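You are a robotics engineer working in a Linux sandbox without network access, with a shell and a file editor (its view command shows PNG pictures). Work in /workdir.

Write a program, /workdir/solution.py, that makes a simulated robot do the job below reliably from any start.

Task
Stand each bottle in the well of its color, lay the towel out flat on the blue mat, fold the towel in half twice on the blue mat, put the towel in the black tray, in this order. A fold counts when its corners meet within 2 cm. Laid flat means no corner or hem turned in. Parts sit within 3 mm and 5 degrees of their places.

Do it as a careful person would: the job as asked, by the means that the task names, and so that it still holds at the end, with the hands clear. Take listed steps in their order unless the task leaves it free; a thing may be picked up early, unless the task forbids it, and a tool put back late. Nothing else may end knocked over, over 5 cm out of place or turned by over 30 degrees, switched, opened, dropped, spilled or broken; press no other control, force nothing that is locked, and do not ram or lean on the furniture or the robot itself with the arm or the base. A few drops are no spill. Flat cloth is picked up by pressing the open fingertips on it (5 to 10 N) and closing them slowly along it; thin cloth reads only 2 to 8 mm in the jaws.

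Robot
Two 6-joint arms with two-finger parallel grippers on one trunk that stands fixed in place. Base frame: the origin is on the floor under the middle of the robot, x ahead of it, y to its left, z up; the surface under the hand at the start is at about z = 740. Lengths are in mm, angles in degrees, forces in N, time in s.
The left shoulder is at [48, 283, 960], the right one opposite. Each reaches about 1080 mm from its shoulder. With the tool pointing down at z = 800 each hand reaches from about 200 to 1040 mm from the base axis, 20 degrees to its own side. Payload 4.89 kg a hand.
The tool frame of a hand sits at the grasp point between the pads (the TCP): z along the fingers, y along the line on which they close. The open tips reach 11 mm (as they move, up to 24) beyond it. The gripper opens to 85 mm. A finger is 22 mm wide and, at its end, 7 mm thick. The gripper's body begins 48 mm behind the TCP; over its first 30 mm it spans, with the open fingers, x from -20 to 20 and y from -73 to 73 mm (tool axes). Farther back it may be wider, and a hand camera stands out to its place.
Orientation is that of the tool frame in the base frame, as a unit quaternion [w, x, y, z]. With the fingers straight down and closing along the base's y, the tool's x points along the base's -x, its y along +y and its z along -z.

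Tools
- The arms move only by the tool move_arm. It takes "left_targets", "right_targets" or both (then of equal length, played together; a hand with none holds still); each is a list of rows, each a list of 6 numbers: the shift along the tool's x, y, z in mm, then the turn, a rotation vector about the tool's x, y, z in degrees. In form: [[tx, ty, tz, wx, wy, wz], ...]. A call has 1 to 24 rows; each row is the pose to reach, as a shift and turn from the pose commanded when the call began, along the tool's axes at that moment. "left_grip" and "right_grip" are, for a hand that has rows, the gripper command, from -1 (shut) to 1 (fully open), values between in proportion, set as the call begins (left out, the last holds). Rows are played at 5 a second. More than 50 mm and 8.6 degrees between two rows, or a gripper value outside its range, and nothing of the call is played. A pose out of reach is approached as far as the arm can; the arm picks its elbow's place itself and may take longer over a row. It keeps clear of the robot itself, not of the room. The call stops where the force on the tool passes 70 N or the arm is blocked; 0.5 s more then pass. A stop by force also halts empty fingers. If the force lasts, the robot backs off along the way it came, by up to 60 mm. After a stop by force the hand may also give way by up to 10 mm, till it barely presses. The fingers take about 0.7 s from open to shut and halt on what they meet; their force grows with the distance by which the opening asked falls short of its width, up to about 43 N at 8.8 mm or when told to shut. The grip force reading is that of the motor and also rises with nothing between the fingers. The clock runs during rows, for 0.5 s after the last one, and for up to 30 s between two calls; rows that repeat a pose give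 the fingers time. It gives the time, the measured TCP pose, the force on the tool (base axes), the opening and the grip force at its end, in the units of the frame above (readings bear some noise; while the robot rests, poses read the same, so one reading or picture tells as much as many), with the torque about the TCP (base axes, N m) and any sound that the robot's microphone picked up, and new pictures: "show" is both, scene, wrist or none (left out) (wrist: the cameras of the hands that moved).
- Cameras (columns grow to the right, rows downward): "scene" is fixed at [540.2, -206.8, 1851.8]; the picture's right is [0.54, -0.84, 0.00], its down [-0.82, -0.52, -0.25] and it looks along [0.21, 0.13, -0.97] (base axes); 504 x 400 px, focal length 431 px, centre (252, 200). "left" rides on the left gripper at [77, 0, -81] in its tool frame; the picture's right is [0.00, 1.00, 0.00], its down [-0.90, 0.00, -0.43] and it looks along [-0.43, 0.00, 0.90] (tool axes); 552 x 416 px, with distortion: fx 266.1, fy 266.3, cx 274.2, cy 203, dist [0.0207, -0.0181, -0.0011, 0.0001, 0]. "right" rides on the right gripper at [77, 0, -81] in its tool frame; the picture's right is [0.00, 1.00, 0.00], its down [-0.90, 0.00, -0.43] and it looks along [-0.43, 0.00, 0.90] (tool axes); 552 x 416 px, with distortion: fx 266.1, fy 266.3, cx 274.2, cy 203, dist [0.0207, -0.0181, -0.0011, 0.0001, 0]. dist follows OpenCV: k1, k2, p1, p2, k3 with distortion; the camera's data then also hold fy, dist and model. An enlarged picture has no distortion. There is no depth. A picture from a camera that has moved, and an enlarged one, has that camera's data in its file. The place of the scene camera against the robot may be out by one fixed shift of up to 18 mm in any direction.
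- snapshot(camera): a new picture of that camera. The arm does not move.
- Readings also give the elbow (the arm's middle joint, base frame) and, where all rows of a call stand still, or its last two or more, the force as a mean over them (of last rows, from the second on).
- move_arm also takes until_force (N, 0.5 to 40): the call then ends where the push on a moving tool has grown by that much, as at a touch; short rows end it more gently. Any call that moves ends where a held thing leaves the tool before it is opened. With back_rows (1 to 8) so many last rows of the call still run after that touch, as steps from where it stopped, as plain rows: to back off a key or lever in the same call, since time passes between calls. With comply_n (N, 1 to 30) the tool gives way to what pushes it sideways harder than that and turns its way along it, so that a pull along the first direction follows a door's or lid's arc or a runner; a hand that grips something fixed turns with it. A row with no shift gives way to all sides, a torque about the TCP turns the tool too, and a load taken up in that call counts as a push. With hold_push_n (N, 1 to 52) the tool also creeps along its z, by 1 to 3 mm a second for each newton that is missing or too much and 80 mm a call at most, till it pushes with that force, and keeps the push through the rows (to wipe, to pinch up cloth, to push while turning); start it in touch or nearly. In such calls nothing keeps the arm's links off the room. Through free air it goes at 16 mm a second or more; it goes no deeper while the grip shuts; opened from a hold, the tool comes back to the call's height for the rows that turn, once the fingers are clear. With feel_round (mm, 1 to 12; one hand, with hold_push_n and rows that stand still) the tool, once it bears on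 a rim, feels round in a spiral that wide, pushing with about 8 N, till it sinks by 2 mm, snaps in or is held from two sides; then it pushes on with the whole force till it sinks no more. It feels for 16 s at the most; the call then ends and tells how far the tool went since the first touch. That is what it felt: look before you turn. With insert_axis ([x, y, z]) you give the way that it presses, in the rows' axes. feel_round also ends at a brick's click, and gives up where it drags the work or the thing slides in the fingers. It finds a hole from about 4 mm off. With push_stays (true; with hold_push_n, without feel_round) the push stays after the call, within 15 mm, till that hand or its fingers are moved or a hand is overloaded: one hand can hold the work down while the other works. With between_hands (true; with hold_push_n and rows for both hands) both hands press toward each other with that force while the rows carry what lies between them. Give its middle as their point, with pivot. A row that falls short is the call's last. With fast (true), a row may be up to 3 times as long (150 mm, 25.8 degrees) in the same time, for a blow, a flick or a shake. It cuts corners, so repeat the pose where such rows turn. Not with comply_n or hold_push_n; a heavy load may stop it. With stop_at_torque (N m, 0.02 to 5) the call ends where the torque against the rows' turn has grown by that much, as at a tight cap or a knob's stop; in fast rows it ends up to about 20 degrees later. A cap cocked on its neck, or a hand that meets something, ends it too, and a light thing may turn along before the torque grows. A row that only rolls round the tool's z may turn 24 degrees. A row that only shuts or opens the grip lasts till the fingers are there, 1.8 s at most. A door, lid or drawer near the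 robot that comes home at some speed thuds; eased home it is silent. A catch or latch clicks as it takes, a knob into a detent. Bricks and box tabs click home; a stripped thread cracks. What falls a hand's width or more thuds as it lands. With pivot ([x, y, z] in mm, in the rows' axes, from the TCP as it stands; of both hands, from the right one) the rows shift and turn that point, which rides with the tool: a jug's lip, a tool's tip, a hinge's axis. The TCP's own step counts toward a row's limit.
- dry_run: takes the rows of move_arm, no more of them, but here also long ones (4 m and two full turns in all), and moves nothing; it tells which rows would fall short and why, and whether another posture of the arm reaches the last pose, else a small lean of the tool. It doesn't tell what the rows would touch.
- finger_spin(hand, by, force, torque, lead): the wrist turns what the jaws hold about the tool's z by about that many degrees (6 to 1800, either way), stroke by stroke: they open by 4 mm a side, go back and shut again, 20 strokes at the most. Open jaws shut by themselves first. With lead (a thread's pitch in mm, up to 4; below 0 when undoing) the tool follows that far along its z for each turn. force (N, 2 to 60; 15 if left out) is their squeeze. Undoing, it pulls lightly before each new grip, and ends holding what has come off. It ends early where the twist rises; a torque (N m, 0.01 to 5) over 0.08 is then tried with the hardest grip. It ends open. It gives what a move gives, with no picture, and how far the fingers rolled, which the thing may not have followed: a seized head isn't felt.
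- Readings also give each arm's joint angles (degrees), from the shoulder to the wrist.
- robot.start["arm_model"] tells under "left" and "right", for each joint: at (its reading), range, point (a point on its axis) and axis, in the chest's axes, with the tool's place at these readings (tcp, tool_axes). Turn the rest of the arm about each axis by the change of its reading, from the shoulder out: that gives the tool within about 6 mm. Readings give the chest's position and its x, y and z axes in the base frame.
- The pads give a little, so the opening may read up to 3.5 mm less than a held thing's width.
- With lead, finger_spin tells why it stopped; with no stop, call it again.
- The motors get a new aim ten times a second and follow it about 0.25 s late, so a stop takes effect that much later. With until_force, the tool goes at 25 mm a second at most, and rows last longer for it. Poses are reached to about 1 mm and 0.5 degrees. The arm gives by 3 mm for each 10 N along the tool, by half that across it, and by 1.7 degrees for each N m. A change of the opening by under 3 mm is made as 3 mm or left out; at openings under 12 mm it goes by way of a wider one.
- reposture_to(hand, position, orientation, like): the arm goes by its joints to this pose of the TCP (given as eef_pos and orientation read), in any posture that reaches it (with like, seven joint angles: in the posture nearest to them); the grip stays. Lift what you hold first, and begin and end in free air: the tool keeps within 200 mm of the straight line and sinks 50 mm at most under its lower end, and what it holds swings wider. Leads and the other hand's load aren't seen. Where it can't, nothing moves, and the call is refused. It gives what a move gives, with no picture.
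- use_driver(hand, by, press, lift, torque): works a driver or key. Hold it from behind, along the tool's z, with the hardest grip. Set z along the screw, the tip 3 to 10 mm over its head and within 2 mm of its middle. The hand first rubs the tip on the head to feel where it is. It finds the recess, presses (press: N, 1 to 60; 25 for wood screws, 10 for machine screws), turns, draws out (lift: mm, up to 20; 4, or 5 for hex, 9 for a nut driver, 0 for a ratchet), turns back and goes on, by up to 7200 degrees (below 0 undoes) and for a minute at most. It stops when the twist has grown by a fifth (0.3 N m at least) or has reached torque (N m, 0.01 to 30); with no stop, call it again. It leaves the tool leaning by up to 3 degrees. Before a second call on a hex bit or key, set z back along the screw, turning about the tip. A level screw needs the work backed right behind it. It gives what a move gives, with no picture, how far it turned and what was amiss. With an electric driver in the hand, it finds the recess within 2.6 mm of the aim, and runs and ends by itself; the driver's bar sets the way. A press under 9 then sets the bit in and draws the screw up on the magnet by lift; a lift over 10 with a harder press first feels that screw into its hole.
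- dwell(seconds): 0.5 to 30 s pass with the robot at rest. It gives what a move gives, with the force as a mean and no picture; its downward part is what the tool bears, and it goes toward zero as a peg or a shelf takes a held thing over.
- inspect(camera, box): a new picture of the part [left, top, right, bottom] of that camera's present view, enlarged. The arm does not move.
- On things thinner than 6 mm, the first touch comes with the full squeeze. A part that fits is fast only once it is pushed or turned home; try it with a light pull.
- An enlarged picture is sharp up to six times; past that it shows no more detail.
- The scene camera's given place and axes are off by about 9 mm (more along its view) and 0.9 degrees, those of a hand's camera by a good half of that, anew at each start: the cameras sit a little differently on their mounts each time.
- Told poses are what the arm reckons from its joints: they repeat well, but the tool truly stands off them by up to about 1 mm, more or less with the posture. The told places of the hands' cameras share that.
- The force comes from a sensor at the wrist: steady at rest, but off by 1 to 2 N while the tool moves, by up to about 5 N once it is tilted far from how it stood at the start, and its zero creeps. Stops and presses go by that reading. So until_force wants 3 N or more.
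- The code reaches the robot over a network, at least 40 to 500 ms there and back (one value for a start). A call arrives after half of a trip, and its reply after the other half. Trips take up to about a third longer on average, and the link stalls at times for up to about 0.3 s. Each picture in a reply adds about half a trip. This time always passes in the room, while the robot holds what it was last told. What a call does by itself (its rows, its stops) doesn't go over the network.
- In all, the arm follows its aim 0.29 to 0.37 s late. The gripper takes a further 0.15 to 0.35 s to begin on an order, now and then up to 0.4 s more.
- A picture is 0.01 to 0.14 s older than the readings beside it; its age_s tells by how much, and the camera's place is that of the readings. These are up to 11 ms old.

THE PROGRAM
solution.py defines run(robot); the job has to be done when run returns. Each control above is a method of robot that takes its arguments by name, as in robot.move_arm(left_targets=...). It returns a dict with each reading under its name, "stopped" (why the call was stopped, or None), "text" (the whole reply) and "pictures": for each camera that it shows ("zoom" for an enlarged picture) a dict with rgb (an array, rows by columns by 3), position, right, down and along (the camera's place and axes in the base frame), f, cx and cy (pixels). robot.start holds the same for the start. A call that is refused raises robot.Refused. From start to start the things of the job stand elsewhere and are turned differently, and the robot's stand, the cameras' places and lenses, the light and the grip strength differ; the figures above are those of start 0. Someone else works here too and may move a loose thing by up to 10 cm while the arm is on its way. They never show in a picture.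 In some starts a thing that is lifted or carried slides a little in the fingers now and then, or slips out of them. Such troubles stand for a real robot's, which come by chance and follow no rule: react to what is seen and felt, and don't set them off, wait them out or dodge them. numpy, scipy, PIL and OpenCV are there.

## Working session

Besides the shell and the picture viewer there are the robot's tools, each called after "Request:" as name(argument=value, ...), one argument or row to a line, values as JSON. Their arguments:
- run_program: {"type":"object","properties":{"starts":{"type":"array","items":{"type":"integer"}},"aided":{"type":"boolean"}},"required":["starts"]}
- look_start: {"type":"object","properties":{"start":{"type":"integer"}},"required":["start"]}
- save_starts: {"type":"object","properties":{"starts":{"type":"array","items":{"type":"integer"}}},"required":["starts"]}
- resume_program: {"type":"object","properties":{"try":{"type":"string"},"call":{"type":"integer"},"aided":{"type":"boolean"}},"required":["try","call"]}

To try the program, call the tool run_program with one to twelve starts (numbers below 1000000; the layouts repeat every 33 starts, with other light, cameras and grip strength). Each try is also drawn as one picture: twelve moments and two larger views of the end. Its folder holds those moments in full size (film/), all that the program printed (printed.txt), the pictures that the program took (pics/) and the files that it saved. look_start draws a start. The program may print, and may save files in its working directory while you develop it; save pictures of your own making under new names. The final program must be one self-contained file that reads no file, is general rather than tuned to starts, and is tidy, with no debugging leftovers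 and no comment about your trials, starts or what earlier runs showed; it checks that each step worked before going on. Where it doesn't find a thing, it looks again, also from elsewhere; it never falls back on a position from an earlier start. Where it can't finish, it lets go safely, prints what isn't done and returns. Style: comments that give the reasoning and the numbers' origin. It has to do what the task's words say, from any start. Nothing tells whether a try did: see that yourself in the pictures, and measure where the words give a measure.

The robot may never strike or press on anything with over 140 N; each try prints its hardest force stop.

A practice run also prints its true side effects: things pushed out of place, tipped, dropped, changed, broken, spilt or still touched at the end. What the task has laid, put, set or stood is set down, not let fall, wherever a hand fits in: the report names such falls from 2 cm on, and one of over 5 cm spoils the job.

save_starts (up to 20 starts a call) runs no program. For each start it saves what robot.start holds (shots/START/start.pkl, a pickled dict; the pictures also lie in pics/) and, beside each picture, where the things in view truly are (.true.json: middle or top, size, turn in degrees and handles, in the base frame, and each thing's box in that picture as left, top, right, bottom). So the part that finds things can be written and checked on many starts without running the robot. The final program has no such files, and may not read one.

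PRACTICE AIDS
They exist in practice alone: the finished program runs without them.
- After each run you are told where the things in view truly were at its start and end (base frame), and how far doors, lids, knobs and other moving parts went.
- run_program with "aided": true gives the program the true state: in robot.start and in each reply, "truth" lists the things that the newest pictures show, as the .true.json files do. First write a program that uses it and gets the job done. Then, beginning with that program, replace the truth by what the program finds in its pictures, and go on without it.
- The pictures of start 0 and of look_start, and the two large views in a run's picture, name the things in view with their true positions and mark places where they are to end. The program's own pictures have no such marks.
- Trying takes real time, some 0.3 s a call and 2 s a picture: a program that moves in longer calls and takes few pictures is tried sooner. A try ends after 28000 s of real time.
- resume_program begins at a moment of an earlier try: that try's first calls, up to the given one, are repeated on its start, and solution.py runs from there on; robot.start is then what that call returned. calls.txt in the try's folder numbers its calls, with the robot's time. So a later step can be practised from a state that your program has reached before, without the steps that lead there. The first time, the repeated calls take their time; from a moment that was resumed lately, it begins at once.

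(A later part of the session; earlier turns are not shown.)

```bash
cd /workdir/dev; cat parts/75_hem.py parts/80_fold.py parts/90_run.py
```

```text
# ---------------------------------------------------------------- laying it flat, and the first fold

class Hem:
    """The towel held by the two ends of its near long hem. The fingers close square to the hem,
    so that what they gather is a straight pleat which spreads out again when they open."""

    WIDTH = 48.0
    FLAP, END = 9.0, 14.0           # of the outer finger from the long hem, of both from the short one
    SPAN = TOWEL_SIZE[1] - 2 * END - 2
    NEAR, ASIDE = -162.0, 12.0      # the near hem's place from the mat's middle: away from the caddy
    YAW = -90.0                     # the right hand's camera then stays off the bottles

    def __init__(self, cloth):
        self.cloth, self.bench, self.body = cloth, cloth.bench, cloth.body

    # ---- judging

    @staticmethod
    def sides(corners):
        """Lengths of the right, far, left and near side, less what they are on a flat towel."""
        return np.array([dist(corners[k].point, corners[(k + 1) % 4].point) - TOWEL_SIZE[k % 2] for k in range(4)])

    def is_open(self, outline):
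        """All four corners show, and it lies on the mat: the rest can be wiped out."""
        corners = outline.four_corners()
        return (min(corner.score for corner in corners) > 0.5 and outline.area > 0.85 * TOWEL_SIZE.prod()
                and (np.abs(self.sides(corners)) < 40).all() and abs(outline.box()[0][2]) < 12
                and self.bench.inside("mat", MAT_SIZE, outline.points).all())

    def is_flat(self, outline):
        """A corner or hem that is turned in takes away a sharp, striped corner or at least 15 mm
        of the towel's length or breadth. A smooth one measures 98 % of its area."""
        corners = outline.four_corners()
        return (self.is_open(outline) and min(corner.score for corner in corners) > 0.7
                and self.sides(corners).min() > -10 and (outline.narrowest() - TOWEL_SIZE).min() > -14
                and outline.area > 0.96 * TOWEL_SIZE.prod())

    def near_corners(self, outline):
        """The ends of a long hem that lies open toward the robot, or None."""
        ends = {hand: [corner for corner in outline.corners if corner.score > 0.6 and corner.across[0] > 0.8
                       and corner.hem[1] * SIDE[hand] < 0 and self.cloth.fits(hand, self.grip(corner), self.WIDTH) > 5]
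                for hand in HANDS}
        pairs = [{"left": left, "right": right} for left, right in itertools.product(ends["left"], ends["right"])
                 if 320 < dist(left.point, right.point) < 410 and unit(left.point - right.point)[1] > 0.9]
        return min(pairs, key=lambda pair: pair["left"].point[0] + pair["right"].point[0], default=None)

    # ---- taking it and letting go

    def grip(self, corner):
        short_hem = 2 * (corner.inward @ corner.hem) * corner.inward - corner.hem
        spot = corner.point + self.END * corner.hem + (self.FLAP + self.WIDTH / 2) * short_hem
        return tip_pose(spot, float(self.bench.surface_z(spot)) + LAYER, heading(short_hem) + self.YAW, 0, self.WIDTH)

    def take(self, corners):
        self.cloth.approach({hand: self.grip(corner) for hand, corner in corners.items()}, self.WIDTH)
        seen = {hand: self.cloth.corner_seen(hand, corner, 25) for hand, corner in corners.items()}
        if not all(corner and corner.score > 0.4 for corner in seen.values()):
            raise Spoiled("the towel has been moved")
        self.cloth.pinch({hand: self.grip(corner) for hand, corner in seen.items()}, self.WIDTH)

    def pose(self, hand, tip):
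        return self.body.arms[hand].leaning(tip, self.YAW, toward=0.0)

    def way(self, *stations):
        """Both hands with the hem taut, through stations (x from the near hem's place, height)."""
        return {hand: [self.pose(hand, at_height(self.cloth.mat + [self.NEAR + x, self.ASIDE + SIDE[hand] * self.SPAN / 2], MAT_Z + z))
                       for x, z in stations] for hand in HANDS}

    def hang(self, x):
        """Lifts the towel clear of the table: 239 mm of it hang below the fingers."""
        lift, way = self.cloth.shifted_tips(np.array([10.0, 0, 40])), self.way((100, 160), (x, 285))
        self.cloth.carry({hand: [lift[hand], *way[hand]] for hand in HANDS}, step=25, rest=4)

    def land(self, spots):
        """Sets the fingertips down on these spots. They come from 5 mm nearer the robot, which
        turns the loose flap outward. Opening while they press, and drawn back by as much as the
        inner finger moves, they spread the pleat toward the robot."""
        self.cloth.carry({hand: [self.pose(hand, at_height(spot + [x, 0], MAT_Z + z)) for x, z in ((10, 26), (-5, 17), (0, 6))]
                          for hand, spot in spots.items()}, step=10, rest=1)
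        self.cloth.press(HANDS, Cloth.LIGHT_PUSH)
        start = {hand: self.body.pose(hand) for hand in HANDS}
        for opening in np.linspace(0, self.WIDTH, 5)[1:]:
            shift = np.array([-0.58 * opening, 0, 0])
            self.body.move({hand: start[hand].shifted(shift).raised_to(self.body.pose(hand).point[2]) for hand in HANDS},
                           rest=1, hold_push_n=Cloth.LIGHT_PUSH, widths=dict.fromkeys(HANDS, opening))
        self.cloth.withdraw(HANDS)

    # ---- moves

    def lay_flat(self, corners):
        """The free hem meets the mat first; the hands then draw toward the robot and down at about
        45 degrees, 35 mm farther than the towel is wide, so that it is dragged smooth."""
        self.take(corners)
        self.hang(325)
        self.cloth.carry(self.way((338, 255), (330, 232), (170, 88), (98, 38)), step=22)
        self.land({hand: path[0].tip[:2] for hand, path in self.way((60, 0)).items()})

    def smooth(self, outline):
        """Wipes the ends of the shorter long hem out to where they belong; the rest holds by its weight."""
        near_right, far_right, far_left, near_left = outline.four_corners()
        hems = [{"left": near_left, "right": near_right}, {"left": far_left, "right": far_right}]
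        loose, firm = sorted(hems, key=lambda hem: dist(hem["left"].point, hem["right"].point))
        along = unit(firm["left"].point - firm["right"].point)
        outward = left_of(along) * np.sign(cross(along, loose["left"].point - firm["left"].point))
        middle = (firm["left"].point + firm["right"].point) / 2 + TOWEL_SIZE[0] * outward
        strokes = {}
        for hand, corner in loose.items():
            out = unit(outward + SIDE[hand] * along)
            shift = middle + SIDE[hand] * along * TOWEL_SIZE[1] / 2 - corner.point + 3 * out
            grip = self.cloth.touch_pose(hand, corner.point - 24 * out + shift, dict.fromkeys(range(-135, 180, 45), 0), 0.0)
            if grip:
                strokes[hand] = grip[0].shifted(at_height(-shift, 0.0)), shift
        log("wipe", {hand: s[1] for hand, s in strokes.items()})  #DEV
        if strokes:
            self.cloth.approach({hand: pose for hand, (pose, _) in strokes.items()}, 0.0, look=False)
            self.cloth.wipe(strokes)

    def fold(self, outline):
        """The far hem is too far off to set a corner down on it. So the towel is laid the other
        way, with its free hem near, and the held one is brought back onto that: on an arc of
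        85 mm about the fold, with a halt to see where the lower corners lie."""
        corners = self.near_corners(outline)
        if not corners:
            raise Spoiled("the near hem is out of reach")
        self.take(corners)
        self.hang(-30)
        self.cloth.carry(self.way((-28, 232), (125, 92), (195, 42), (232, 28)), step=22, rest=1)
        peek(self.body, "flipped")  #DEV
        self.cloth.carry(self.way((208, 60), (155, 82), (108, 68)), step=15, rest=2, show="wrist")
        spots, sure = {}, True
        for hand in HANDS:
            hem, across = np.array([0, -SIDE[hand]]), np.array([1.0, 0])
            point = self.cloth.mat + [self.NEAR, self.ASIDE + SIDE[hand] * TOWEL_SIZE[1] / 2]
            lower = self.cloth.corner_seen(hand, Corner(point, unit(hem + across), hem, 90.0, 1.0), 45)
            sure = sure and lower is not None and lower.score > 0.5
            spots[hand] = (lower.point if sure else point) + self.END * hem + 63 * across
        self.land(spots)
        if not sure:
            raise Spoiled("the lower hem did not lie open")
# ---------------------------------------------------------------- the second fold, and the tray

class Folder:
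    """The halved towel is pinched up at both ends of its middle line and lifted, so that its two
    ends hang side by side, and is then laid down like a sheet. Its corners are never touched."""

    WIDTH = 45.0
    HEM_TILT = 32.0     # at 18 degrees or less the fingers only catch the upper of two hems
    STRIP = 9.0         # of the lower hem must lie bare for the fingers' edges

    def __init__(self, cloth):
        self.cloth, self.bench, self.body = cloth, cloth.bench, cloth.body

    # ---- judging

    @staticmethod
    def measures(outline, size, under, over):
        """Whether the outline is a full rectangle of about this size. Halves whose corners miss
        each other by 20 mm make it 10 mm longer across the fold, or 20 mm longer along it."""
        excess = outline.box()[1] - size
        log("measures", excess, outline.narrowest() - size, round(outline.area / np.prod(size), 3))  #DEV
        return bool((excess > -np.array(under)).all() and (excess < over).all() and outline.area > 0.88 * np.prod(size))

    def is_half(self, outline):
        return self.measures(outline, TOWEL_SIZE / [2, 1], (10, 14), (10, 14))

    def is_quarter(self, outline):
        return self.measures(outline, TOWEL_SIZE / 2, (14, 16), (18, 12))

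    def confirm(self, hand, corners):
        """Makes sure, just before the fingers go down, that nobody has moved the towel."""
        outline = self.cloth.outline(self.body.view(hand), corners, 100)
        gaps = [np.linalg.norm(outline.points - corner, axis=1).min() if outline else np.inf for corner in corners]
        log("confirm", np.array(gaps))  #DEV
        if max(gaps) > 10:
            raise Spoiled("the towel has been moved")

    # ---- second fold

    def course(self, poses, turn, stations):
        """The hands' ways when they turn the line between them back by `turn` and carry its middle
        through the stations. Where one falls short it swings about that line, which runs along x.
        Returns the ways with the largest swing, or None."""
        middle = np.mean([pose.tip for pose in poses.values()], axis=0)
        square = rotation(-turn * UP)
        paths, largest = {hand: [] for hand in poses}, 0
        for (hand, pose), station in itertools.product(poses.items(), stations):
            tip = station + at_height(square @ (pose.tip - middle), 0.0)
            for swing in sorted(range(-45, 46, 5), key=abs):
                axes = rotation([swing, 0, 0]) @ square @ pose.axes
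                step = Pose(tip - tip_reach(0) * axes[:, 2], axes)
                if self.body.arms[hand].reaches(step):
                    break
            else:
                return None
            paths[hand].append(step)
            largest = max(largest, abs(swing))
        return paths, largest

    def plan_second(self, hem, fold):
        """The right hand takes the two hems, the left one the first fold. Returns their poses and
        the stations of the lay: 176 mm hang down, and a draw of 235 mm pulls the lower end taut."""
        along, plans = unit(fold - hem), []
        for tilt, end in itertools.product((0, 10), (-40, -80, 0, 35)):
            poses = {"right": edge_pose(hem, MAT_Z, along, self.HEM_TILT, self.WIDTH),
                     "left": tip_pose(fold - 7 * along, MAT_Z + 2 * LAYER, heading(along), tilt, self.WIDTH)}
            stations = [at_height((hem + fold) / 2, MAT_Z + 110)] + [
                at_height(self.cloth.mat + [-85, end + y], MAT_Z + z)
                for y, z in ((235, 215), (222, 170), (110, 75), (45, 28), (0, 14), (-30, 14))]
            course = self.course(poses, heading(along), stations)
            if course and all(self.cloth.fits(hand, pose, self.WIDTH) > 5 for hand, pose in poses.items()):
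                plans.append((course[1] + 2 * tilt + abs(end + 40) / 10, poses, stations))
        log("fold plan", [round(p[0]) for p in plans])  #DEV
        if not plans:
            raise Spoiled("the middle line is out of reach")
        return min(plans, key=lambda plan: plan[0])[1:]

    def bare_strip(self, hem, along):
        """Strokes the upper layer back till a strip of the lower hem lies bare, so that the edges
        of the fingers land on the lower layer and gather both. Returns the middle of that hem."""
        hover = edge_pose(hem, MAT_Z + 25, along, self.HEM_TILT, self.WIDTH)
        for _ in range(5):
            self.body.move({"right": hover}, step=15, rest=2, show="wrist")
            view = self.body.view("right")
            offset = hem_offset(view, hem, -along, 35)
            if offset is None:
                break
            hem = hem - offset * along
            strips = [ledge(view, hem + side * left_of(along) * self.WIDTH / 2, -along, 7) for side in (-1, 1)]
            tlog("strip", offset, strips)  #DEV
            if min(strips) > self.STRIP - 2:
                return hem
            pose = edge_pose(hem + (max(strips) + 5) * along, MAT_Z + 2 * LAYER, along, self.HEM_TILT, self.WIDTH)
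            self.cloth.wipe({"right": (pose, (self.STRIP - min(strips) + 2) * along)}, 5.0)
        raise Spoiled("the lower hem would not show")

    def fold(self, outline):
        near_right, far_right, far_left, near_left = (corner.point for corner in outline.four_corners())
        hem, fold = (near_right + near_left) / 2, (far_right + far_left) / 2
        along = -left_of(unit(near_left - near_right + far_left - far_right))
        middle = (hem + fold) / 2
        hem, fold = outline.side_at(middle, -along), outline.side_at(middle, along)
        poses, stations = self.plan_second(hem, fold)
        self.cloth.approach(poses, self.WIDTH)
        self.confirm("right", [hem + side * 100 * left_of(along) for side in (-1, 1)])
        hem = self.bare_strip(hem, along)
        poses["right"] = edge_pose(hem + along, MAT_Z + LAYER / 2, along, self.HEM_TILT, self.WIDTH)
        self.cloth.pinch(poses, self.WIDTH)
        peek(self.body, "pinched")  #DEV
        course = self.course({hand: self.body.pose(hand) for hand in HANDS}, heading(along), stations)
        if course is None:
            raise Spoiled("the fold is out of reach")
        self.cloth.carry({hand: path[:2] for hand, path in course[0].items()}, step=22, rest=4)
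        peek(self.body, "hanging")  #DEV
        self.cloth.carry({hand: path[2:-1] for hand, path in course[0].items()}, step=16, rest=1)
        peek(self.body, "down")  #DEV
        self.release({hand: path[-1] for hand, path in course[0].items()})

    def release(self, beyond):
        """Opens and moves on to these poses: the inner fingers push over what the pinch had
        gathered, lest it fall back as a pleat."""
        self.body.stay(list(beyond), rows=2, widths=dict.fromkeys(beyond, 24.0))
        self.body.move(beyond, step=8)
        self.cloth.withdraw(list(beyond))

    # ---- the tray

    def scoop(self, outline):
        """Takes the middle of the second fold, which joins all four layers. The hand leans by 12
        degrees so that its outer finger slides on the mat, and follows the closing fingers so
        that the inner one stays put: if it moved, it would drag the top layer along."""
        pose, _ = outline.box()
        inward, width = polar(pose[2] + 90), 36.0
        fold = outline.side_at(pose[:2], -inward, 20)
        axes = tool_axes(pose[2], 12, pose[2] + 90)
        slope = abs(axes[2, 1])
        grip = Pose(at_height(fold + (width / 2 - 8) * inward, MAT_Z + (width / 2 + 7) * slope) - tip_reach(width) * axes[:, 2], axes)
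        self.cloth.approach({"right": grip}, width)
        self.confirm("right", [fold + side * 50 * left_of(inward) for side in (-1, 1)])
        self.cloth.touch({"right": grip}, 3.0)
        self.cloth.holding.add("right")
        start = self.body.pose("right")
        for opening in np.linspace(width, 0, 4)[1:]:
            half = (width - max(opening, 4)) / 2
            self.body.move({"right": start.shifted(at_height(half * inward, 0.8 - half * slope))}, rest=1, widths={"right": opening})
        peek(self.body, "scooped")  #DEV
        self.cloth.check_hold("the fingers closed on nothing")

    def over_tray(self, along, z):
        """The right hand over the tray's long middle line, leaned forward as far as reach wants it."""
        arm, tray = self.body.arms["right"], self.bench.poses["tray"]
        turn = wrap(tray[2], 180)
        tip = at_height(tray[:2] + along * polar(turn + 90), z)
        for tilt in range(0, 45, 3):
            axes = tool_axes(turn, tilt)
            pose = Pose(tip - tip_reach(0) * axes[:, 2], axes)
            if arm.reaches(pose):
                break
        return arm.nearest(pose)

    def put_in_tray(self, outline):
        """The packet is hung beside the tray's left wall and drawn in over it, which pulls all its
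        layers taut again. 183 mm hang down, and the tray's floor is 225 mm long."""
        self.scoop(outline)
        here = self.body.pose("right")
        lift = [here.shifted(np.array(shift, float)) for shift in ((0, 0, 25), (0, 50, 120), (0, 90, 210))]
        self.cloth.carry({"right": lift + [self.over_tray(150, TRAY_RIM_Z + 200)]}, step=22, rest=3, show="wrist")
        self.bench.check_tray(self.body.view("right"))
        peek(self.body, "over the tray")  #DEV
        self.cloth.carry({"right": [self.over_tray(along, z) for along, z in (
            (150, TRAY_RIM_Z + 190), (135, TRAY_RIM_Z + 140), (40, TRAY_RIM_Z + 55), (-35, TRAY_FLOOR_Z + 28), (-78, TRAY_FLOOR_Z + 16))]},
            step=14, rest=1)
        peek(self.body, "in the tray")  #DEV
        self.release({"right": self.over_tray(-88, TRAY_FLOOR_Z + 16)})

    def is_in_tray(self):
        tray = self.bench.poses["tray"]
        view = self.bench.look_from({"right": (tray[0] - 20, tray[1], 960, 0)})["right"]
        outline = self.cloth.outline(view, tray[:2], 220)
        noted(outline)  #DEV
        return bool(outline) and self.is_quarter(outline) and self.bench.inside("tray", TRAY_SIZE, outline.points, 6).all()
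# ---------------------------------------------------------------- the whole job

TOWEL_STEPS = ("lay the towel flat", "fold it once", "fold it a second time", "put it in the tray")


class TowelJob:
    """Looks at the towel before every move and does the next step only if the last one shows as
    done. Whatever goes wrong, it starts over by laying the towel flat."""

    ROUNDS = 60

    def __init__(self, bench):
        self.bench, self.cloth = bench, Cloth(bench)
        self.spreader, self.hem, self.folder = Spreader(self.cloth), Hem(self.cloth), Folder(self.cloth)
        self.done = 0       # steps seen to be done
        self.tried = 0      # steps carried out
        self.attempts = []  # to get it flat, since the last fold or heap

    def run(self):
        for _ in range(self.ROUNDS):
            try:
                if self.advance():
                    return
            except Spoiled as trouble:
                log("SPOILED", trouble)  #DEV
                self.cloth.put_down()
        raise GiveUp("too many tries")

    def advance(self):
        """One look and one move. True once the towel lies folded in the tray."""
        tried = self.tried
        if tried == 4 and self.folder.is_in_tray():
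            self.done = 4
            return True
        outline = self.cloth.look()
        if tried == 3 and self.folder.is_quarter(outline):
            self.done, move = 3, self.folder.put_in_tray
        elif tried == 2 and self.folder.is_half(outline):
            self.done, move = 2, self.folder.fold
        elif self.hem.is_flat(outline):
            self.done, move, self.attempts = 1, self.hem.fold, []
        else:
            self.done, move = 0, self.flatten
        log("== step", self.done, move.__qualname__, f"#{_CALLS[0]}")  #DEV
        STEP_HOOK(self)  #DEV
        self.tried = self.done
        move(outline)
        self.tried = self.done + 1
        return False

    def flatten(self, outline):
        """The mildest remedy that the towel's state allows, unless that has just failed twice."""
        def worth(remedy, *since):
            recent = list(itertools.takewhile(lambda name: name not in since, reversed(self.attempts)))
            return recent.count(remedy) < 2

        if self.attempts[-1:] in (["lay"], ["wipe"]) and worth("wipe", "lay") and self.hem.is_open(outline):
            self.attempts.append("wipe")
            self.hem.smooth(outline)
        elif worth("lay", "turn") and (corners := self.hem.near_corners(outline)):
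            self.attempts.append("lay")
            self.hem.lay_flat(corners)
        elif worth("turn") and (corners := self.spreader.long_hem(outline)):
            self.attempts.append("turn")
            self.spreader.turn_over(corners)
        else:
            self.attempts = []
            self.spreader.open_heap(outline)
        log("did", self.attempts[-1:] or "heap")  #DEV


def run(robot):
    robot = Spy(robot)  #DEV
    bench = Bench(Body(robot))
    bench.survey()
    left_over = BottleSorter(bench).run()
    dump_bench(bench)  #DEV
    log("== bottles done", left_over, f"#{_CALLS[0]}")  #DEV
    job = TowelJob(bench)
    job.run()
    log("== all done", f"#{_CALLS[0]}")  #DEV
    bench.park()
```

```bash
cd /workdir/dev; cat parts/35_cloth_vision.py parts/40_bench.py
```

```text
# ---------------------------------------------------------------- seeing the towel

TOWEL_SIZE = np.array([296.0, 396.0])   # measured lying flat; the stripes run the long way
LAYER = 1.2                             # thickness of the cloth, by feel
STRIPE_INSET = 15.0                     # the outer stripes run 11.5 and 18.5 mm from the long hems


def is_beige(rgb):
    """The towel's ground: its red is 1.06 of its green and 1.25 of its blue. The arms are greyer."""
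    red, green, blue = np.moveaxis(rgb, -1, 0)
    return (red > 0.96 * green) & (red < 1.2 * green) & (red > 1.13 * blue) & (red < 1.55 * blue) & (red > 70)


def is_pale(rgb):
    """The mat's and the table's red is 0.7 of their green: this limit lies half way to the
    towel's, and so marks a blurred hem in its middle."""
    return (rgb[..., 0] > 0.93 * rgb[..., 1]) & (rgb[..., 0] > 48)


class Corner(NamedTuple):
    point: np.ndarray
    inward: np.ndarray      # halves its angle
    hem: np.ndarray         # along the side that has a stripe beside it: the long hem
    angle: float
    score: float            # 1 if it looks like one of the towel's own corners, 0 if not at all

    @property
    def across(self):
        """Square to the long hem, into the cloth."""
        return left_of(self.hem) * np.sign(cross(self.hem, self.inward))


class Outline:
    """The towel as one view shows it from above, on a grid of millimetres from `low` to `high`.
    `allowed` tells where it can lie: the floor, the caddy and the card are beige too."""

    def __init__(self, view, low, high, allowed, z=MAT_Z + 2 * LAYER):
        self.view, self.low, self.z = view, np.floor(low), z
        xy = np.stack(np.meshgrid(*[np.arange(a, b) for a, b in zip(self.low, high)]), -1)
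        colors = view.color_at(at_height(xy, z))
        usable = allowed(xy) & (view.label_at(at_height(xy, z)) != UNSEEN)
        sure = cv2.morphologyEx((is_beige(colors) & usable).astype(np.uint8), cv2.MORPH_OPEN, disc(3))
        self.beige = is_pale(colors) & usable & (cv2.dilate(sure, disc(13)) > 0)
        # The stripes are as blue as the mat and 6 mm wide: closing the gaps takes them in.
        count, parts = cv2.connectedComponents(cv2.morphologyEx(self.beige.astype(np.uint8), cv2.MORPH_CLOSE, disc(13)))
        # What else is pale on the table has no stripes.
        sizes = np.minimum(np.bincount(parts[sure > 0], minlength=count),
                           30 * np.bincount(parts[colors[..., 2] > colors[..., 0]], minlength=count))
        sizes[0] = 0
        self.points, self.corners, self.area = np.zeros((0, 2)), [], 0.0
        if sizes.max() > 1000:
            contour = max(cv2.findContours((parts == sizes.argmax()).astype(np.uint8), cv2.RETR_EXTERNAL,
                                           cv2.CHAIN_APPROX_NONE)[0], key=len)
            self._trace(contour[:, 0].astype(float) + self.low)

    def _trace(self, points):
        """Spaces the outline's points evenly, anticlockwise, and finds its corners."""
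        points = sum(np.roll(points, k, 0) for k in range(-2, 3)) / 5
        signed = cross(points, np.roll(points, -1, 0)).sum() / 2
        points = points if signed > 0 else points[::-1]
        lengths = np.r_[0, np.cumsum(np.linalg.norm(np.diff(points, axis=0), axis=1))]
        points = np.stack([np.interp(np.arange(lengths[-1]), lengths, c) for c in points.T], 1)
        self.normals = -left_of(unit(np.roll(points, -4, 0) - np.roll(points, 4, 0)))
        self.points, self.area = points + 0.5 * self.normals, abs(signed) + len(points) / 2
        self.centre = (points.min(0) + points.max(0)) / 2
        ahead, behind = unit(np.roll(points, -24, 0) - points), unit(np.roll(points, 24, 0) - points)
        angles = np.degrees(np.arctan2(cross(ahead, behind), (ahead * behind).sum(1))) % 360
        sharpest = np.min([np.roll(angles, k) for k in range(-22, 23)], 0)
        self.corners = [self._corner(i) for i in np.flatnonzero((angles == sharpest) & (angles < 140))]

    def _corner(self, index):
        tip = self.points[index]
        sides = [self.points.take(index + way * np.arange(5, 36), 0, mode="wrap") for way in (1, -1)]
        a, b = (unit(side[-12:].mean(0) - side[:12].mean(0)) for side in sides)
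        angle = np.degrees(np.arctan2(cross(a, b), a @ b)) % 360
        if not 30 < angle < 150:
            return Corner(tip, unit(sides[0][-1] + sides[1][-1] - 2 * tip), a, angle, 0.0)
        meeting = sides[0].mean(0) + a * cross(sides[1].mean(0) - sides[0].mean(0), b) / cross(a, b)
        blunt = dist(meeting, tip)
        score, hem, _ = max((self._striped(meeting, a, b), a, 0), (self._striped(meeting, b, a), b, 1), key=lambda s: s[0])
        score *= np.interp(abs(angle - 90), [15, 45], [1, 0.3]) * np.interp(blunt, [5, 14], [1, 0.3])
        return Corner(meeting if blunt < 6 else tip, unit(a + b), hem, angle, float(score))

    def _beige_share(self, points):
        u, v = np.rint(points - self.low).astype(int).T
        return self.beige[v.clip(0, len(self.beige) - 1), u.clip(0, self.beige.shape[1] - 1)].mean()

    def _striped(self, corner, hem, other):
        """How well the cloth shows a stripe at its proper distance from this side of a corner."""
        def beige(insets):
            spots = grid(np.arange(7, 42, 2), insets)
            return self._beige_share(corner + other * (spots[:, 1:] / abs(cross(hem, other))) + hem * spots[:, :1])

        return max(beige([inset - 7]) * (1 - beige([inset])) * beige([inset + 9, inset + 18])
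                   for inset in STRIPE_INSET + around(5, 1))

    def stripe_runs_on(self, corner):
        """How much of a corner's stripe still shows 110 to 190 mm on, from 0 to 1."""
        steps = np.arange(110, 190, 2.0)[:, None]
        lines = [corner.point + corner.across * (STRIPE_INSET + shift) + steps * turned(corner.hem, turn)
                 for shift, turn in grid(around(8, 2), around(10, 1))]
        return max((1 - self._beige_share(line)) * self._beige_share(line + 12 * corner.across)
                   * self._beige_share(line - 8 * corner.across) for line in lines)

    def __bool__(self):
        return bool(self.area > 2500)

    def open_share(self):
        """Share of the outline that borders on the bare table or mat, and not on something in the way."""
        labels = [self.view.label_at(at_height(self.points + self.normals * out, self.z)) for out in (5, 12)]
        return float(np.isin(labels, (TABLE, MAT)).any(0).mean())

    def extreme(self, direction):
        return self.points[np.argmax(self.points @ direction)]

    def corner_near(self, point, within):
        near = [corner for corner in self.corners if dist(corner.point, point) < within]
        return min(near, key=lambda corner: dist(corner.point, point) - 15 * corner.score, default=None)

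    def covers(self, point):
        return bool(self) and cv2.pointPolygonTest(self.points.astype(np.float32), tuple(map(float, point)), True) > -5

    def box(self):
        """The smallest rectangle round it: pose (x, y, turn within 45 degrees) and size."""
        turn = wrap(cv2.minAreaRect(self.points.astype(np.float32))[2], 90)
        points = turned(self.points, -turn)
        return np.r_[turned((points.min(0) + points.max(0)) / 2, turn), turn], np.ptp(points, axis=0)

    def narrowest(self):
        """Its least extents along the two sides of that rectangle, the outer tenths left out."""
        pose, size = self.box()
        points = local(self.points, pose)
        return np.array([min(np.ptp(points[np.abs(points[:, 1 - k] - station) < 4, k])
                             for station in np.linspace(-0.4, 0.4, 13) * size[1 - k]) for k in (0, 1)])

    def four_corners(self):
        """Near right, far right, far left, near left; those that are blunt score nothing."""
        found = []
        for outward in polar(self.box()[0][2] + np.array([-135, -45, 45, 135])):
            tip = self.extreme(outward)
            found.append(self.corner_near(tip, 12) or Corner(tip, -outward, left_of(outward), 180.0, 0.0))
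        return found

    def side_at(self, point, outward, half_length=10.0):
        """Where the outline crosses the line through `point` in the direction `outward`."""
        offsets = self.points - point
        near = (np.abs(cross(outward, offsets)) < half_length) & (self.normals @ outward > 0.3)
        return point + outward * np.median(offsets[near] @ outward) if near.any() else None


def strip_of(view, middle, outward, along, across, z):
    """Colors of a straight strip of the table: one row for each offset in `along` the edge
    through `middle`, one column for each offset in `across` it, outward."""
    xy = middle + along[:, None, None] * left_of(outward) + across[None, :, None] * outward
    return view.color_at(at_height(xy, z))


def hem_offset(view, middle, outward, half_length, reach=25.0, z=MAT_Z + LAYER):
    """How far outward of `middle` the cloth ends, or None if no straight edge shows there."""
    along, across = around(half_length, 1.0), around(reach, 0.25)
    cloth = is_pale(strip_of(view, middle, outward, along, across, z))
    share = cloth.mean(0)
    if share[:8].mean() < 0.6 or share[-8:].mean() > 0.2:
        return None
    return float(across[np.flatnonzero(share > 0.5 * share[:8].mean())[-1]])


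def ledge(view, hem, outward, half_length, reach=24.0):
    """Width of the bare strip between a hem and the edge of a layer that lies on it, or 0. Seen
    from outside, that edge shows as a step from its dark side to its lit top."""
    across = -np.arange(1.0, reach, 0.25)
    colors = strip_of(view, hem, outward, around(half_length, 1.0), across, MAT_Z + 2 * LAYER)
    light = cv2.GaussianBlur(np.log(colors[..., 0] + 10), (0, 0), 1.5)
    steps = np.median(light[:, 6:] - light[:, :-6], axis=0)
    log("ledge", np.round(steps[6:].max(), 3), -across[9 + steps[6:].argmax()], np.round(np.sort(steps[6:])[-12], 3))  #DEV
    return float(-across[9 + steps[6:].argmax()]) if steps[6:].max() > 0.12 else 0.0
# ---------------------------------------------------------------- the work place

class GiveUp(Exception):
    """A step cannot be finished; the text says why."""


class Bench:
    """Where the mat, the caddy, the tray and the bottles are, and moves that keep clear of them."""

    TRAVEL_Z = 970.0    # a carried bottle then passes 38 mm over the tips of the others

    def __init__(self, body):
        self.body = body
        self.poses = {}
        self.bottles = {}
        self.near_edge = None

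    # ---- getting about

    def route(self, hand, goal, height):
        """Up to `height`, across, and down to the goal."""
        arm, here = self.body.arms[hand], self.body.pose(hand)
        return [arm.nearest(here.raised_to(max(here.point[2], height))) if here.point[2] < height - 1 else here,
                arm.nearest(goal.raised_to(height)) if goal.point[2] < height - 1 else goal, goal]

    def travel(self, goals, height=TRAVEL_Z, **options):
        return self.body.move({hand: self.route(hand, goal, height) for hand, goal in goals.items()}, **options)

    @staticmethod
    def rest_pose(hand):
        """Beside the trunk, where the arm hides nothing of the table from the scene camera."""
        return Pose(np.array([470.0, 520.0 * SIDE[hand], 1000.0]), tool_axes(0))

    def park(self, hands=HANDS, **options):
        away = {hand: self.rest_pose(hand) for hand in hands
                if dist(self.body.pose(hand).point, self.rest_pose(hand).point) > 20}
        if away:
            self.travel(away, **options)

    def look_from(self, spots, **options):
        """Pictures from the hands' cameras, the fingers pointing down at (x, y, z, yaw)."""
        goals = {hand: self.body.arms[hand].nearest(Pose(np.array(spot[:3], float), tool_axes(spot[3])))
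                 for hand, spot in spots.items()}
        self.travel(goals, height=900.0, rest=2, show="wrist", widths=dict.fromkeys(spots, OPEN), **options)
        return {hand: self.body.view(hand) for hand in spots}

    def inside(self, name, size, points, margin=0.0):
        return (np.abs(local(points, self.poses[name])) < np.array(size) / 2 + margin).all(-1)

    def surface_z(self, points):
        """Height of what a thing would lie on."""
        z = np.where(self.inside("mat", MAT_SIZE, points), MAT_Z, TABLE_Z)
        return np.where(self.inside("tray", TRAY_SIZE, points), TRAY_FLOOR_Z, z)

    def clearance(self, points, skip=None):
        """Least distance of the points from the bottles (but one), the caddy and the far side,
        where the instruction card leans back from about 30 mm behind the mat."""
        gaps = [bottle.distance(points).min() for color, bottle in self.bottles.items() if color != skip]
        beyond = np.c_[np.abs(local(points, self.poses["caddy"])) - CADDY_SIZE / 2, points[:, 2] - CADDY_Z]
        gaps.append(beyond.max(1).min())
        far = self.poses["mat"][0] + MAT_SIZE[0] / 2 + 30
        gaps.append((far + 0.25 * (points[:, 2] - TABLE_Z) - points[:, 0]).min())
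        return min(gaps)

    # ---- the mat, the caddy and the tray

    def search(self, name, view, reach=None):
        """Finds a flat thing in a view, anywhere or near its last place: pose, score and sighting."""
        pattern = PATTERNS[name]
        step, turn = {"mat": (15, 6), "tray": (15, 10), "caddy": (12, 20)}[name]
        if reach is None:
            centres = grid(np.arange(600, 1040, step), np.arange(-750, 750, step))
            turns = np.arange(-90, pattern.period - 90, turn)
        else:
            centres = self.poses[name][:2] + grid(*[around(reach, step / 2)] * 2)
            turns = self.poses[name][2] + around(reach / 4, turn / 2) * (name != "mat")
        pose, score = pattern.search(view, centres, np.unique(turns))
        pose, sighting = pattern.measure(view, pose)
        return pose, score, sighting

    def find(self, name):
        """Looks for a flat thing with the scene camera and then from the hands, till it is found."""
        for hand, y in ((None, 0), ("right", -380), ("right", -80), ("left", 250), (None, 0)):
            if hand is None:
                self.park(rest=2, show="scene")
                view = self.body.view("scene")
            else:
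                self.park([other for other in HANDS if other != hand])
                view = self.look_from({hand: (780, y, 1080, 0)})[hand]
            pose, score, sighting = self.search(name, view)
            log("find", name, pose, score)  #DEV
            if score > 0.55:
                self.poses[name] = pose
                return view, name, sighting
        raise GiveUp(f"the {name} was not found")

    def survey(self):
        """Finds everything, and measures how the cameras sit: the wells leave a bottle about
        1 mm of play, while the cameras' given places are some 5 mm off. Seen from several
        sides and heights, the caddy and the mat only stay put with the right correction."""
        sightings = [self.find("mat"), self.find("caddy")]
        tray_view = self.find("tray")[0]
        (mat_x, mat_y, _), (caddy_x, caddy_y, _) = self.poses["mat"], self.poses["caddy"]
        overhead = []
        for left, right in (((1080, 0), (1020, 0)), ((1000, -80), (910, -80)),
                            ((930, 10), (910, 0)), ((1000, 90), (910, 80))):
            views = self.look_from({"left": (mat_x - 60, max(mat_y + 110, caddy_y + 400), *left),
                                    "right": (caddy_x, caddy_y, *right)})
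            overhead += views.values()
            for hand, name in (("left", "mat"), ("right", "caddy"), ("right", "mat")):
                _, score, sighting = self.search(name, views[hand], reach=45)
                if score > 0.35 and len(sighting[0]) > 25:
                    sightings.append((views[hand], name, sighting))
        self.calibrate(sightings)
        for view in overhead + [tray_view]:
            view.set_fix(self.body.fixes[view.camera])
        self.poses["tray"] = self.search("tray", tray_view, reach=60)[0]
        self.find_near_edge(sightings[0][0])
        self.find_bottles(COLOR_NAMES, overhead)

    def find_near_edge(self, view):
        """The x at which the table ends toward the robot; the mat's edge if that does not show."""
        mat_x, mat_y, _ = self.poses["mat"]
        xs = mat_x - MAT_SIZE[0] / 2 - np.arange(0, 150, 2.0)
        points = at_height(grid(xs, mat_y + around(400, 20)), TABLE_Z)
        share = (view.label_at(points) == TABLE).reshape(len(xs), -1).mean(1)
        self.near_edge = xs[share >= 0.7 * share.max()].min()
        log("near edge", self.near_edge - mat_x)  #DEV

    def calibrate(self, sightings):
        """Fits the cameras' fixes. A sighting that fits badly (of a thing that was moved in
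        between, say) is left out and the fit repeated."""
        poses = {name: self.poses[name] for name in ("mat", "caddy")}
        while True:
            fixes, found, misfits = fit_cameras(sightings, poses)
            log("calibrate", fixes, found, np.array(misfits) * 10)  #DEV
            if max(misfits) < 1.0 or len(sightings) <= 6:
                break
            sightings.pop(int(np.argmax(misfits)))
        self.body.fixes = fixes
        self.poses.update(found)

    def check_caddy(self, view):
        """Measures the caddy anew in a near view. False if it does not show there."""
        pattern = PATTERNS["caddy"]
        pose, sighting = pattern.measure(view, self.poses["caddy"])
        if pattern.scores(view, pose[None])[0] < 0.4:
            pose, score, sighting = self.search("caddy", view, reach=120)
            if score < 0.4:
                return False
        log("caddy", pose, len(sighting[0]), pattern.scores(view, pose[None])[0], truth(self.body, "caddy"))  #DEV
        if len(sighting[0]) >= 40:
            self.move_caddy(pose)
        return True

    def move_caddy(self, pose):
        """Notes the caddy's new place; the bottles that stand in it go along."""
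        for color, bottle in self.bottles.items():
            if self.in_well(bottle):
                self.bottles[color] = bottle._replace(foot=at_height(placed(WELLS[color], pose), bottle.foot[2]))
        self.poses["caddy"] = pose

    def check_tray(self, view):
        """Measures the tray anew in a near view, if it shows there."""
        pose, score, sighting = self.search("tray", view, reach=120)
        log("tray", self.poses["tray"], pose, score, len(sighting[0]), truth(self.body, "tray"))  #DEV
        if score > 0.6 and len(sighting[0]) > 40:
            self.poses["tray"] = pose

    def refind_caddy(self):
        old = self.poses["caddy"]
        self.find("caddy")
        new, self.poses["caddy"] = self.poses["caddy"], old
        self.move_caddy(new)

    # ---- the bottles

    def at_home(self, color):
        return Bottle(color, at_height(placed(WELLS[color], self.poses["caddy"]), WELL_FLOOR_Z), UP)

    def in_well(self, bottle):
        return bottle.upright and dist(bottle.foot, self.at_home(bottle.color).foot) < 6

    def astray(self):
        return [color for color in COLOR_NAMES if color not in self.bottles or not self.in_well(self.bottles[color])]

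    def check_wells(self):
        """Looks into the caddy from above and notes which bottles stand in their wells."""
        self.park(["left"])
        for again in (False, True):
            x, y, _ = self.poses["caddy"]
            view = self.look_from({"right": (x + 50, y, 1010, 0)})["right"]
            if self.check_caddy(view) or again:
                break
            self.refind_caddy()
        for color in COLOR_NAMES:
            if stands_there(view, self.at_home(color)):
                self.bottles[color] = self.at_home(color)
            elif color not in self.astray():
                del self.bottles[color]

    def free_places(self, centre=None, reach=130):
        """Points of the table's top, outside the caddy, where a bottle could be."""
        if centre is None:
            xy = grid(np.arange(560, self.poses["mat"][0] + 260, 5), np.arange(-780, 780, 5))
        else:
            xy = centre[:2] + grid(*[around(reach, 4)] * 2)
        xy = xy[~self.inside("caddy", CADDY_SIZE, xy, 8)]
        return at_height(xy, self.surface_z(xy))

    def find_bottles(self, colors, views):
        """Finds bottles anywhere on the table. In one slanted view a standing bottle looks much
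        like a lying one, so each candidate is judged by the three views that show it best."""
        places = self.free_places()
        for color in colors:
            found = [find_bottle(view, color, places, lying) for view in views for lying in (False, True)]
            best, best_score = None, 0.5
            for bottle, own_score in found:
                if own_score > 0.5:
                    scores = sorted(bottle_scores(view, color, bottle.foot[None], bottle.axis[None])[0] for view in views)
                    score = 0.9 * np.mean(scores[-3:]) + 0.1 * own_score
                    if score > best_score:
                        best, best_score = bottle, score
            log("bottle", COLOR_NAMES[color], best, best_score)  #DEV
            self.bottles.pop(color, None)
            if best is not None:
                self.bottles[color] = best

    def recount_bottles(self):
        """Looks over the whole table for the bottles that are not in their wells."""
        self.check_wells()
        mat_x, mat_y, _ = self.poses["mat"]
        self.park(rest=2, show="scene")
        whole = self.body.view("scene")
        views = [self.body.close_up(whole, at_height(grid([560, 1080], [mat_y - 500, mat_y + 350]), TABLE_Z))]
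        for shift in (0, 1):
            views += self.look_from({"left": (mat_x - 110 + 90 * shift, mat_y + 240 - 100 * shift, 1060, -30 * shift),
                                     "right": (mat_x - 20 - 90 * shift, mat_y - 200 - 100 * shift, 1060, 30 - 30 * shift)}).values()
        self.find_bottles(self.astray(), views)
```

```bash
cd /workdir/dev; cat r_all.py r1.py mk.sh xp.py vv.py views.py seq.py pinches.py; ls ../runs | tail -30; ls ../runs/039_start4 | head -20
```

```text
_run = run
def run(robot):
    MAX_STEPS[0] = 16
    LIMIT[0] = 3600
    try: _run(robot)
    except DevStop: print("dev stop")
    except GiveUp as e: print("gave up", e)
def run(robot):
    body, bench = resume(robot, "008_start0", 152)
    job = TowelJob(bench); job.tried = 2; MAX_STEPS[0] = 2
    try: job.run()
    except DevStop: pass
    print(job.done)
#!/bin/bash
cd /workdir/dev; cat xp.py $1 > /tmp/runner.py; python3 build.py dev /tmp/runner.py
# helpers for experiments (appended after the dev build)
def resume(robot, folder, calls=0):
    robot = Spy(robot); _CALLS[0] = calls
    d = _pickle.load(open(f"/workdir/runs/{folder}/bench.pkl", "rb"))
    robot.start.setdefault("arm_model", d["arm_model"])
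    body = Body(robot); bench = Bench(body)
    body.fixes = d["fixes"]; bench.poses = d["poses"]; bench.bottles = {c: Bottle(*b) for c, b in d["bottles"].items()}
    bench.near_edge = d.get("near_edge", bench.poses["mat"][0] - 208)
    dump_bench(bench)
    return body, bench

P = lambda *p: np.array(p, float)
import os
def claim(n):
    for k in range(n):
        try:
            os.close(os.open(f"/workdir/dev/claims/{k}", os.O_CREAT | os.O_EXCL)); return k
        except FileExistsError: pass
    return 0
import pickle,glob,json,numpy as np,cv2
import build; exec(build.source(True))
LOGFILE=None
from dbg import tile
def load(f):
    d=pickle.load(open(f,'rb')); v=View(d['camera'],d['picture'],d['fix'],d['gain']); v.state=d['state']; return v
def pose_of(v,h=None):
    h=h or v.camera; w,x,y,z=v.state[h+'_orientation']
    return Pose(np.array(v.state[h+'_eef_pos'],float),Rotation.from_quat([x,y,z,w]).as_matrix())
def pic(png,fix):
    import json
    d=json.load(open(png[:-4]+'.json')); d['rgb']=cv2.imread(png)[...,::-1]
    return View('x',d,fix)
def ortho(v,x0,x1,y0,y1,cell=1.0,z=744.):
    xs=np.arange(x1,x0,-cell); ys=np.arange(y1,y0,-cell)
    return v.color_at(at_height(np.stack(np.meshgrid(xs,ys,indexing='ij'),-1),z))
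def draw(o,low,high,true=None,cell=1.5,text=None):
    im=np.clip(ortho(o.view,low[0],high[0],low[1],high[1],cell,o.z),0,255).astype(np.uint8).copy()
    px=lambda p:(int(round((high[1]-p[1])/cell)),int(round((high[0]-p[0])/cell)))
    for p in o.points[::4]: cv2.circle(im,px(p),0,(255,255,255),-1)
    for c in o.corners:
        col=(255,0,0) if c.score>0.5 else (255,200,0)
        cv2.line(im,px(c.point),px(c.point+25*c.inward),col,1); 
        if c.score>0.3: cv2.line(im,px(c.point),px(c.point+40*c.hem),(255,0,255),1)
        cv2.putText(im,f'{c.score:.1f}',tuple(np.add(px(c.point-16*c.inward),(-10,4))),0,0.4,col,1)
    if true is not None:
        for p in true: cv2.circle(im,px(p),3,(0,255,255),1)
    if text: cv2.putText(im,text,(3,12),0,0.42,(255,255,255),1)
    return im
# usage: views.py cols run:view ...   -> pics/m.png, views from above with the true corners
import sys
from vv import *
def sheet(items,cols,cell=1.7,box=None):
    ims=[]
    for it in items:
        run,n=it.rsplit(':',1)
        run=run if 'start' in run else '%s_start%s'%tuple(run.split('s'))
        v=load(f'../runs/{run}/v{int(n):03d}.pkl'); b=pickle.load(open(f'../runs/{run}/bench.pkl','rb'))
        mx,my=b['poses']['mat'][:2]
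        t=[t for t in v.state['truth'] or [] if t['name']=='towel']
        c=np.array(t[0]['own_corners']) if t else None
        cy=my+30 if c is None else (c[:,1].max()+c[:,1].min())/2
        low,high=np.array([mx-240,cy-290]),np.array([mx+210,cy+290])
        im=np.clip(ortho(v,low[0],high[0],low[1],high[1],cell,745.),0,255).astype(np.uint8).copy()
        px=lambda p:(int(round((high[1]-p[1])/cell)),int(round((high[0]-p[0])/cell)))
        if c is not None:
            for k,p in enumerate(c):
                cv2.circle(im,px(p),4,(255,0,0),1); cv2.putText(im,str(k),tuple(np.add(px(p),(5,-3))),0,0.4,(255,255,0),1)
        cv2.putText(im,it+(f" {t[0]['lies_open']}" if t else ''),(3,12),0,0.42,(255,255,255),1)
        ims.append(im)
    while len(ims)%cols: ims.append(np.zeros_like(ims[0]))
    out=np.vstack([np.hstack(ims[i:i+cols]) for i in range(0,len(ims),cols)])
    cv2.imwrite('../pics/m.png',out[...,::-1])
if __name__=='__main__':
    sheet(sys.argv[2:],int(sys.argv[1]))
import sys,re,glob
# compact history of the towel part of the runs
for f in sys.argv[1:]:
    out=[]; on=False
    for l in open(f+'/log.txt'):
        if 'bottles done' in l: on=True; out.append(l.strip()[3:])
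        m=re.match(r'T #(\d+) (\S+) (\[\[.*?\]\]) (\S+) (\S+) d01',l)
        if m and m[2]=='look':
            a=re.search(r'v(\d+) area (\S+)',l); out.append(f'[{m[4][1:] if m[4][0]=="0" else m[4]} v{a[1]}]')
        elif l.startswith('== step'): w=l.split(); out.append('|'+({'0':'','1':'FOLD1','2':'FOLD2','3':'TRAY'}[w[2]]))
        elif l.startswith('span'): out.append('s%.0f'%float(l.split()[1]))
        elif l.startswith('drawn'): out.append('d'+l.split()[1])
        elif l.startswith('did'): out.append(re.sub(r"[\[\]']",'',l.split()[1]).upper())
        elif l.startswith('== all'): out.append('ALLDONE')
        elif l.startswith('SPOILED'): out.append('!!'+re.sub(r'; the comm.*','',l[8:].strip())[-22:].replace(' ','_'))
    print(f.split('/')[-1][4:],' '.join(out))
# all corner pinches of some runs: near view with the fingers' footprints, final width and whether it slipped at once
import sys,re
from vv import *
def pinches(run):
    L=open(f'../runs/{run}/log.txt').read().split('\n'); out=[]
    for i,l in enumerate(L):
        if l.startswith('near look'):
            hand=l.split()[2]; H=hand[0].upper(); yaw=float(l.split('yaw')[-1])
            n=int([x for x in L[max(0,i-3):i] if x.strip().startswith('view') and hand in x][-1].split()[1])
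            rest=[]
            for x in L[i+1:]:
                if x.startswith('  [#'): 
                    rest.append(x)
                    if 'hold_push_n' not in x and len(rest)>1: break
                if x.startswith('SPOILED'): break
            if len(rest)<4: continue
            g=lambda x:(np.array(re.search(H+r'\[([^\]]*)\]',x)[1].split(),float),float(re.search(H+r'\[.*? w([\d.]+)',x)[1]))
            p,_=g(rest[1]); w=g(rest[-2])[1]; w2=g(rest[-1])[1]
            out.append(dict(run=run,n=n,hand=hand,yaw=yaw,p=p,w=w,w2=w2,slip='held thing' in rest[-1] and hand+' hand' in rest[-1],call=re.search(r'#(\d+)',rest[1])[1],ws=[g(r)[1] for r in rest[1:]]))
    return out
def picture(d,R=75,cell=0.75):
    v=load(f"../runs/{d['run']}/v{d['n']:03d}.pkl"); p=d['p']
    im=np.clip(ortho(v,p[0]-R,p[0]+R,p[1]-R,p[1]+R,cell,745.),0,255).astype(np.uint8).copy()
    px=lambda q:(int(round((p[1]+R-q[1])/cell)),int(round((p[0]+R-q[0])/cell)))
    for s in(-1,1):
        q=placed(np.array([[-11,27.5*s],[11,27.5*s],[11,34.5*s],[-11,34.5*s]]),(p[0],p[1],d['yaw']))
        cv2.polylines(im,[np.array([px(x) for x in q])],True,(255,0,0),1)
    cv2.putText(im,f"{d['run'][9:]}#{d['call']}{d['hand'][0]} w{d['w']}>{d['w2']}"+(' SLIP' if d['slip'] else ''),(2,11),0,0.38,(255,255,0),1)
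    return im
if __name__=='__main__':
    P=[d for r in sorted(glob.glob('../runs/'+sys.argv[1]+'_start*')) for d in pinches(r.split('/')[-1])]
    print(len(P),'pinches; slips',sum(d['slip'] for d in P))
    print(np.histogram([d['w'] for d in P],[-1,0.1,1,2,3,4,5,7,10,30]))
    bad=[d for d in P if d['slip'] or d['w']<1.6]
    good=[d for d in P if not d['slip'] and d['w']>2.5][::12]
    tile([picture(d) for d in (bad+good)[:28]],7)
032_start0
033_start0
034_start0
035_start0
036_start0
037_start0
038_start0
038_start1
038_start10
038_start14
038_start15
038_start16
038_start18
038_start19
038_start2
038_start3
038_start7
038_start9
039_start0
039_start11
039_start12
039_start15
039_start16
039_start18
039_start19
039_start2
039_start4
039_start5
039_start8
039_start9
bench.pkl
calls.txt
film
film.png
log.txt
pics
printed.txt
solution.py
v001.pkl
v002.pkl
v003.pkl
v004.pkl
v005.pkl
v006.pkl
v007.pkl
v008.pkl
v009.pkl
v010.pkl
v011.pkl
v012.pkl
```

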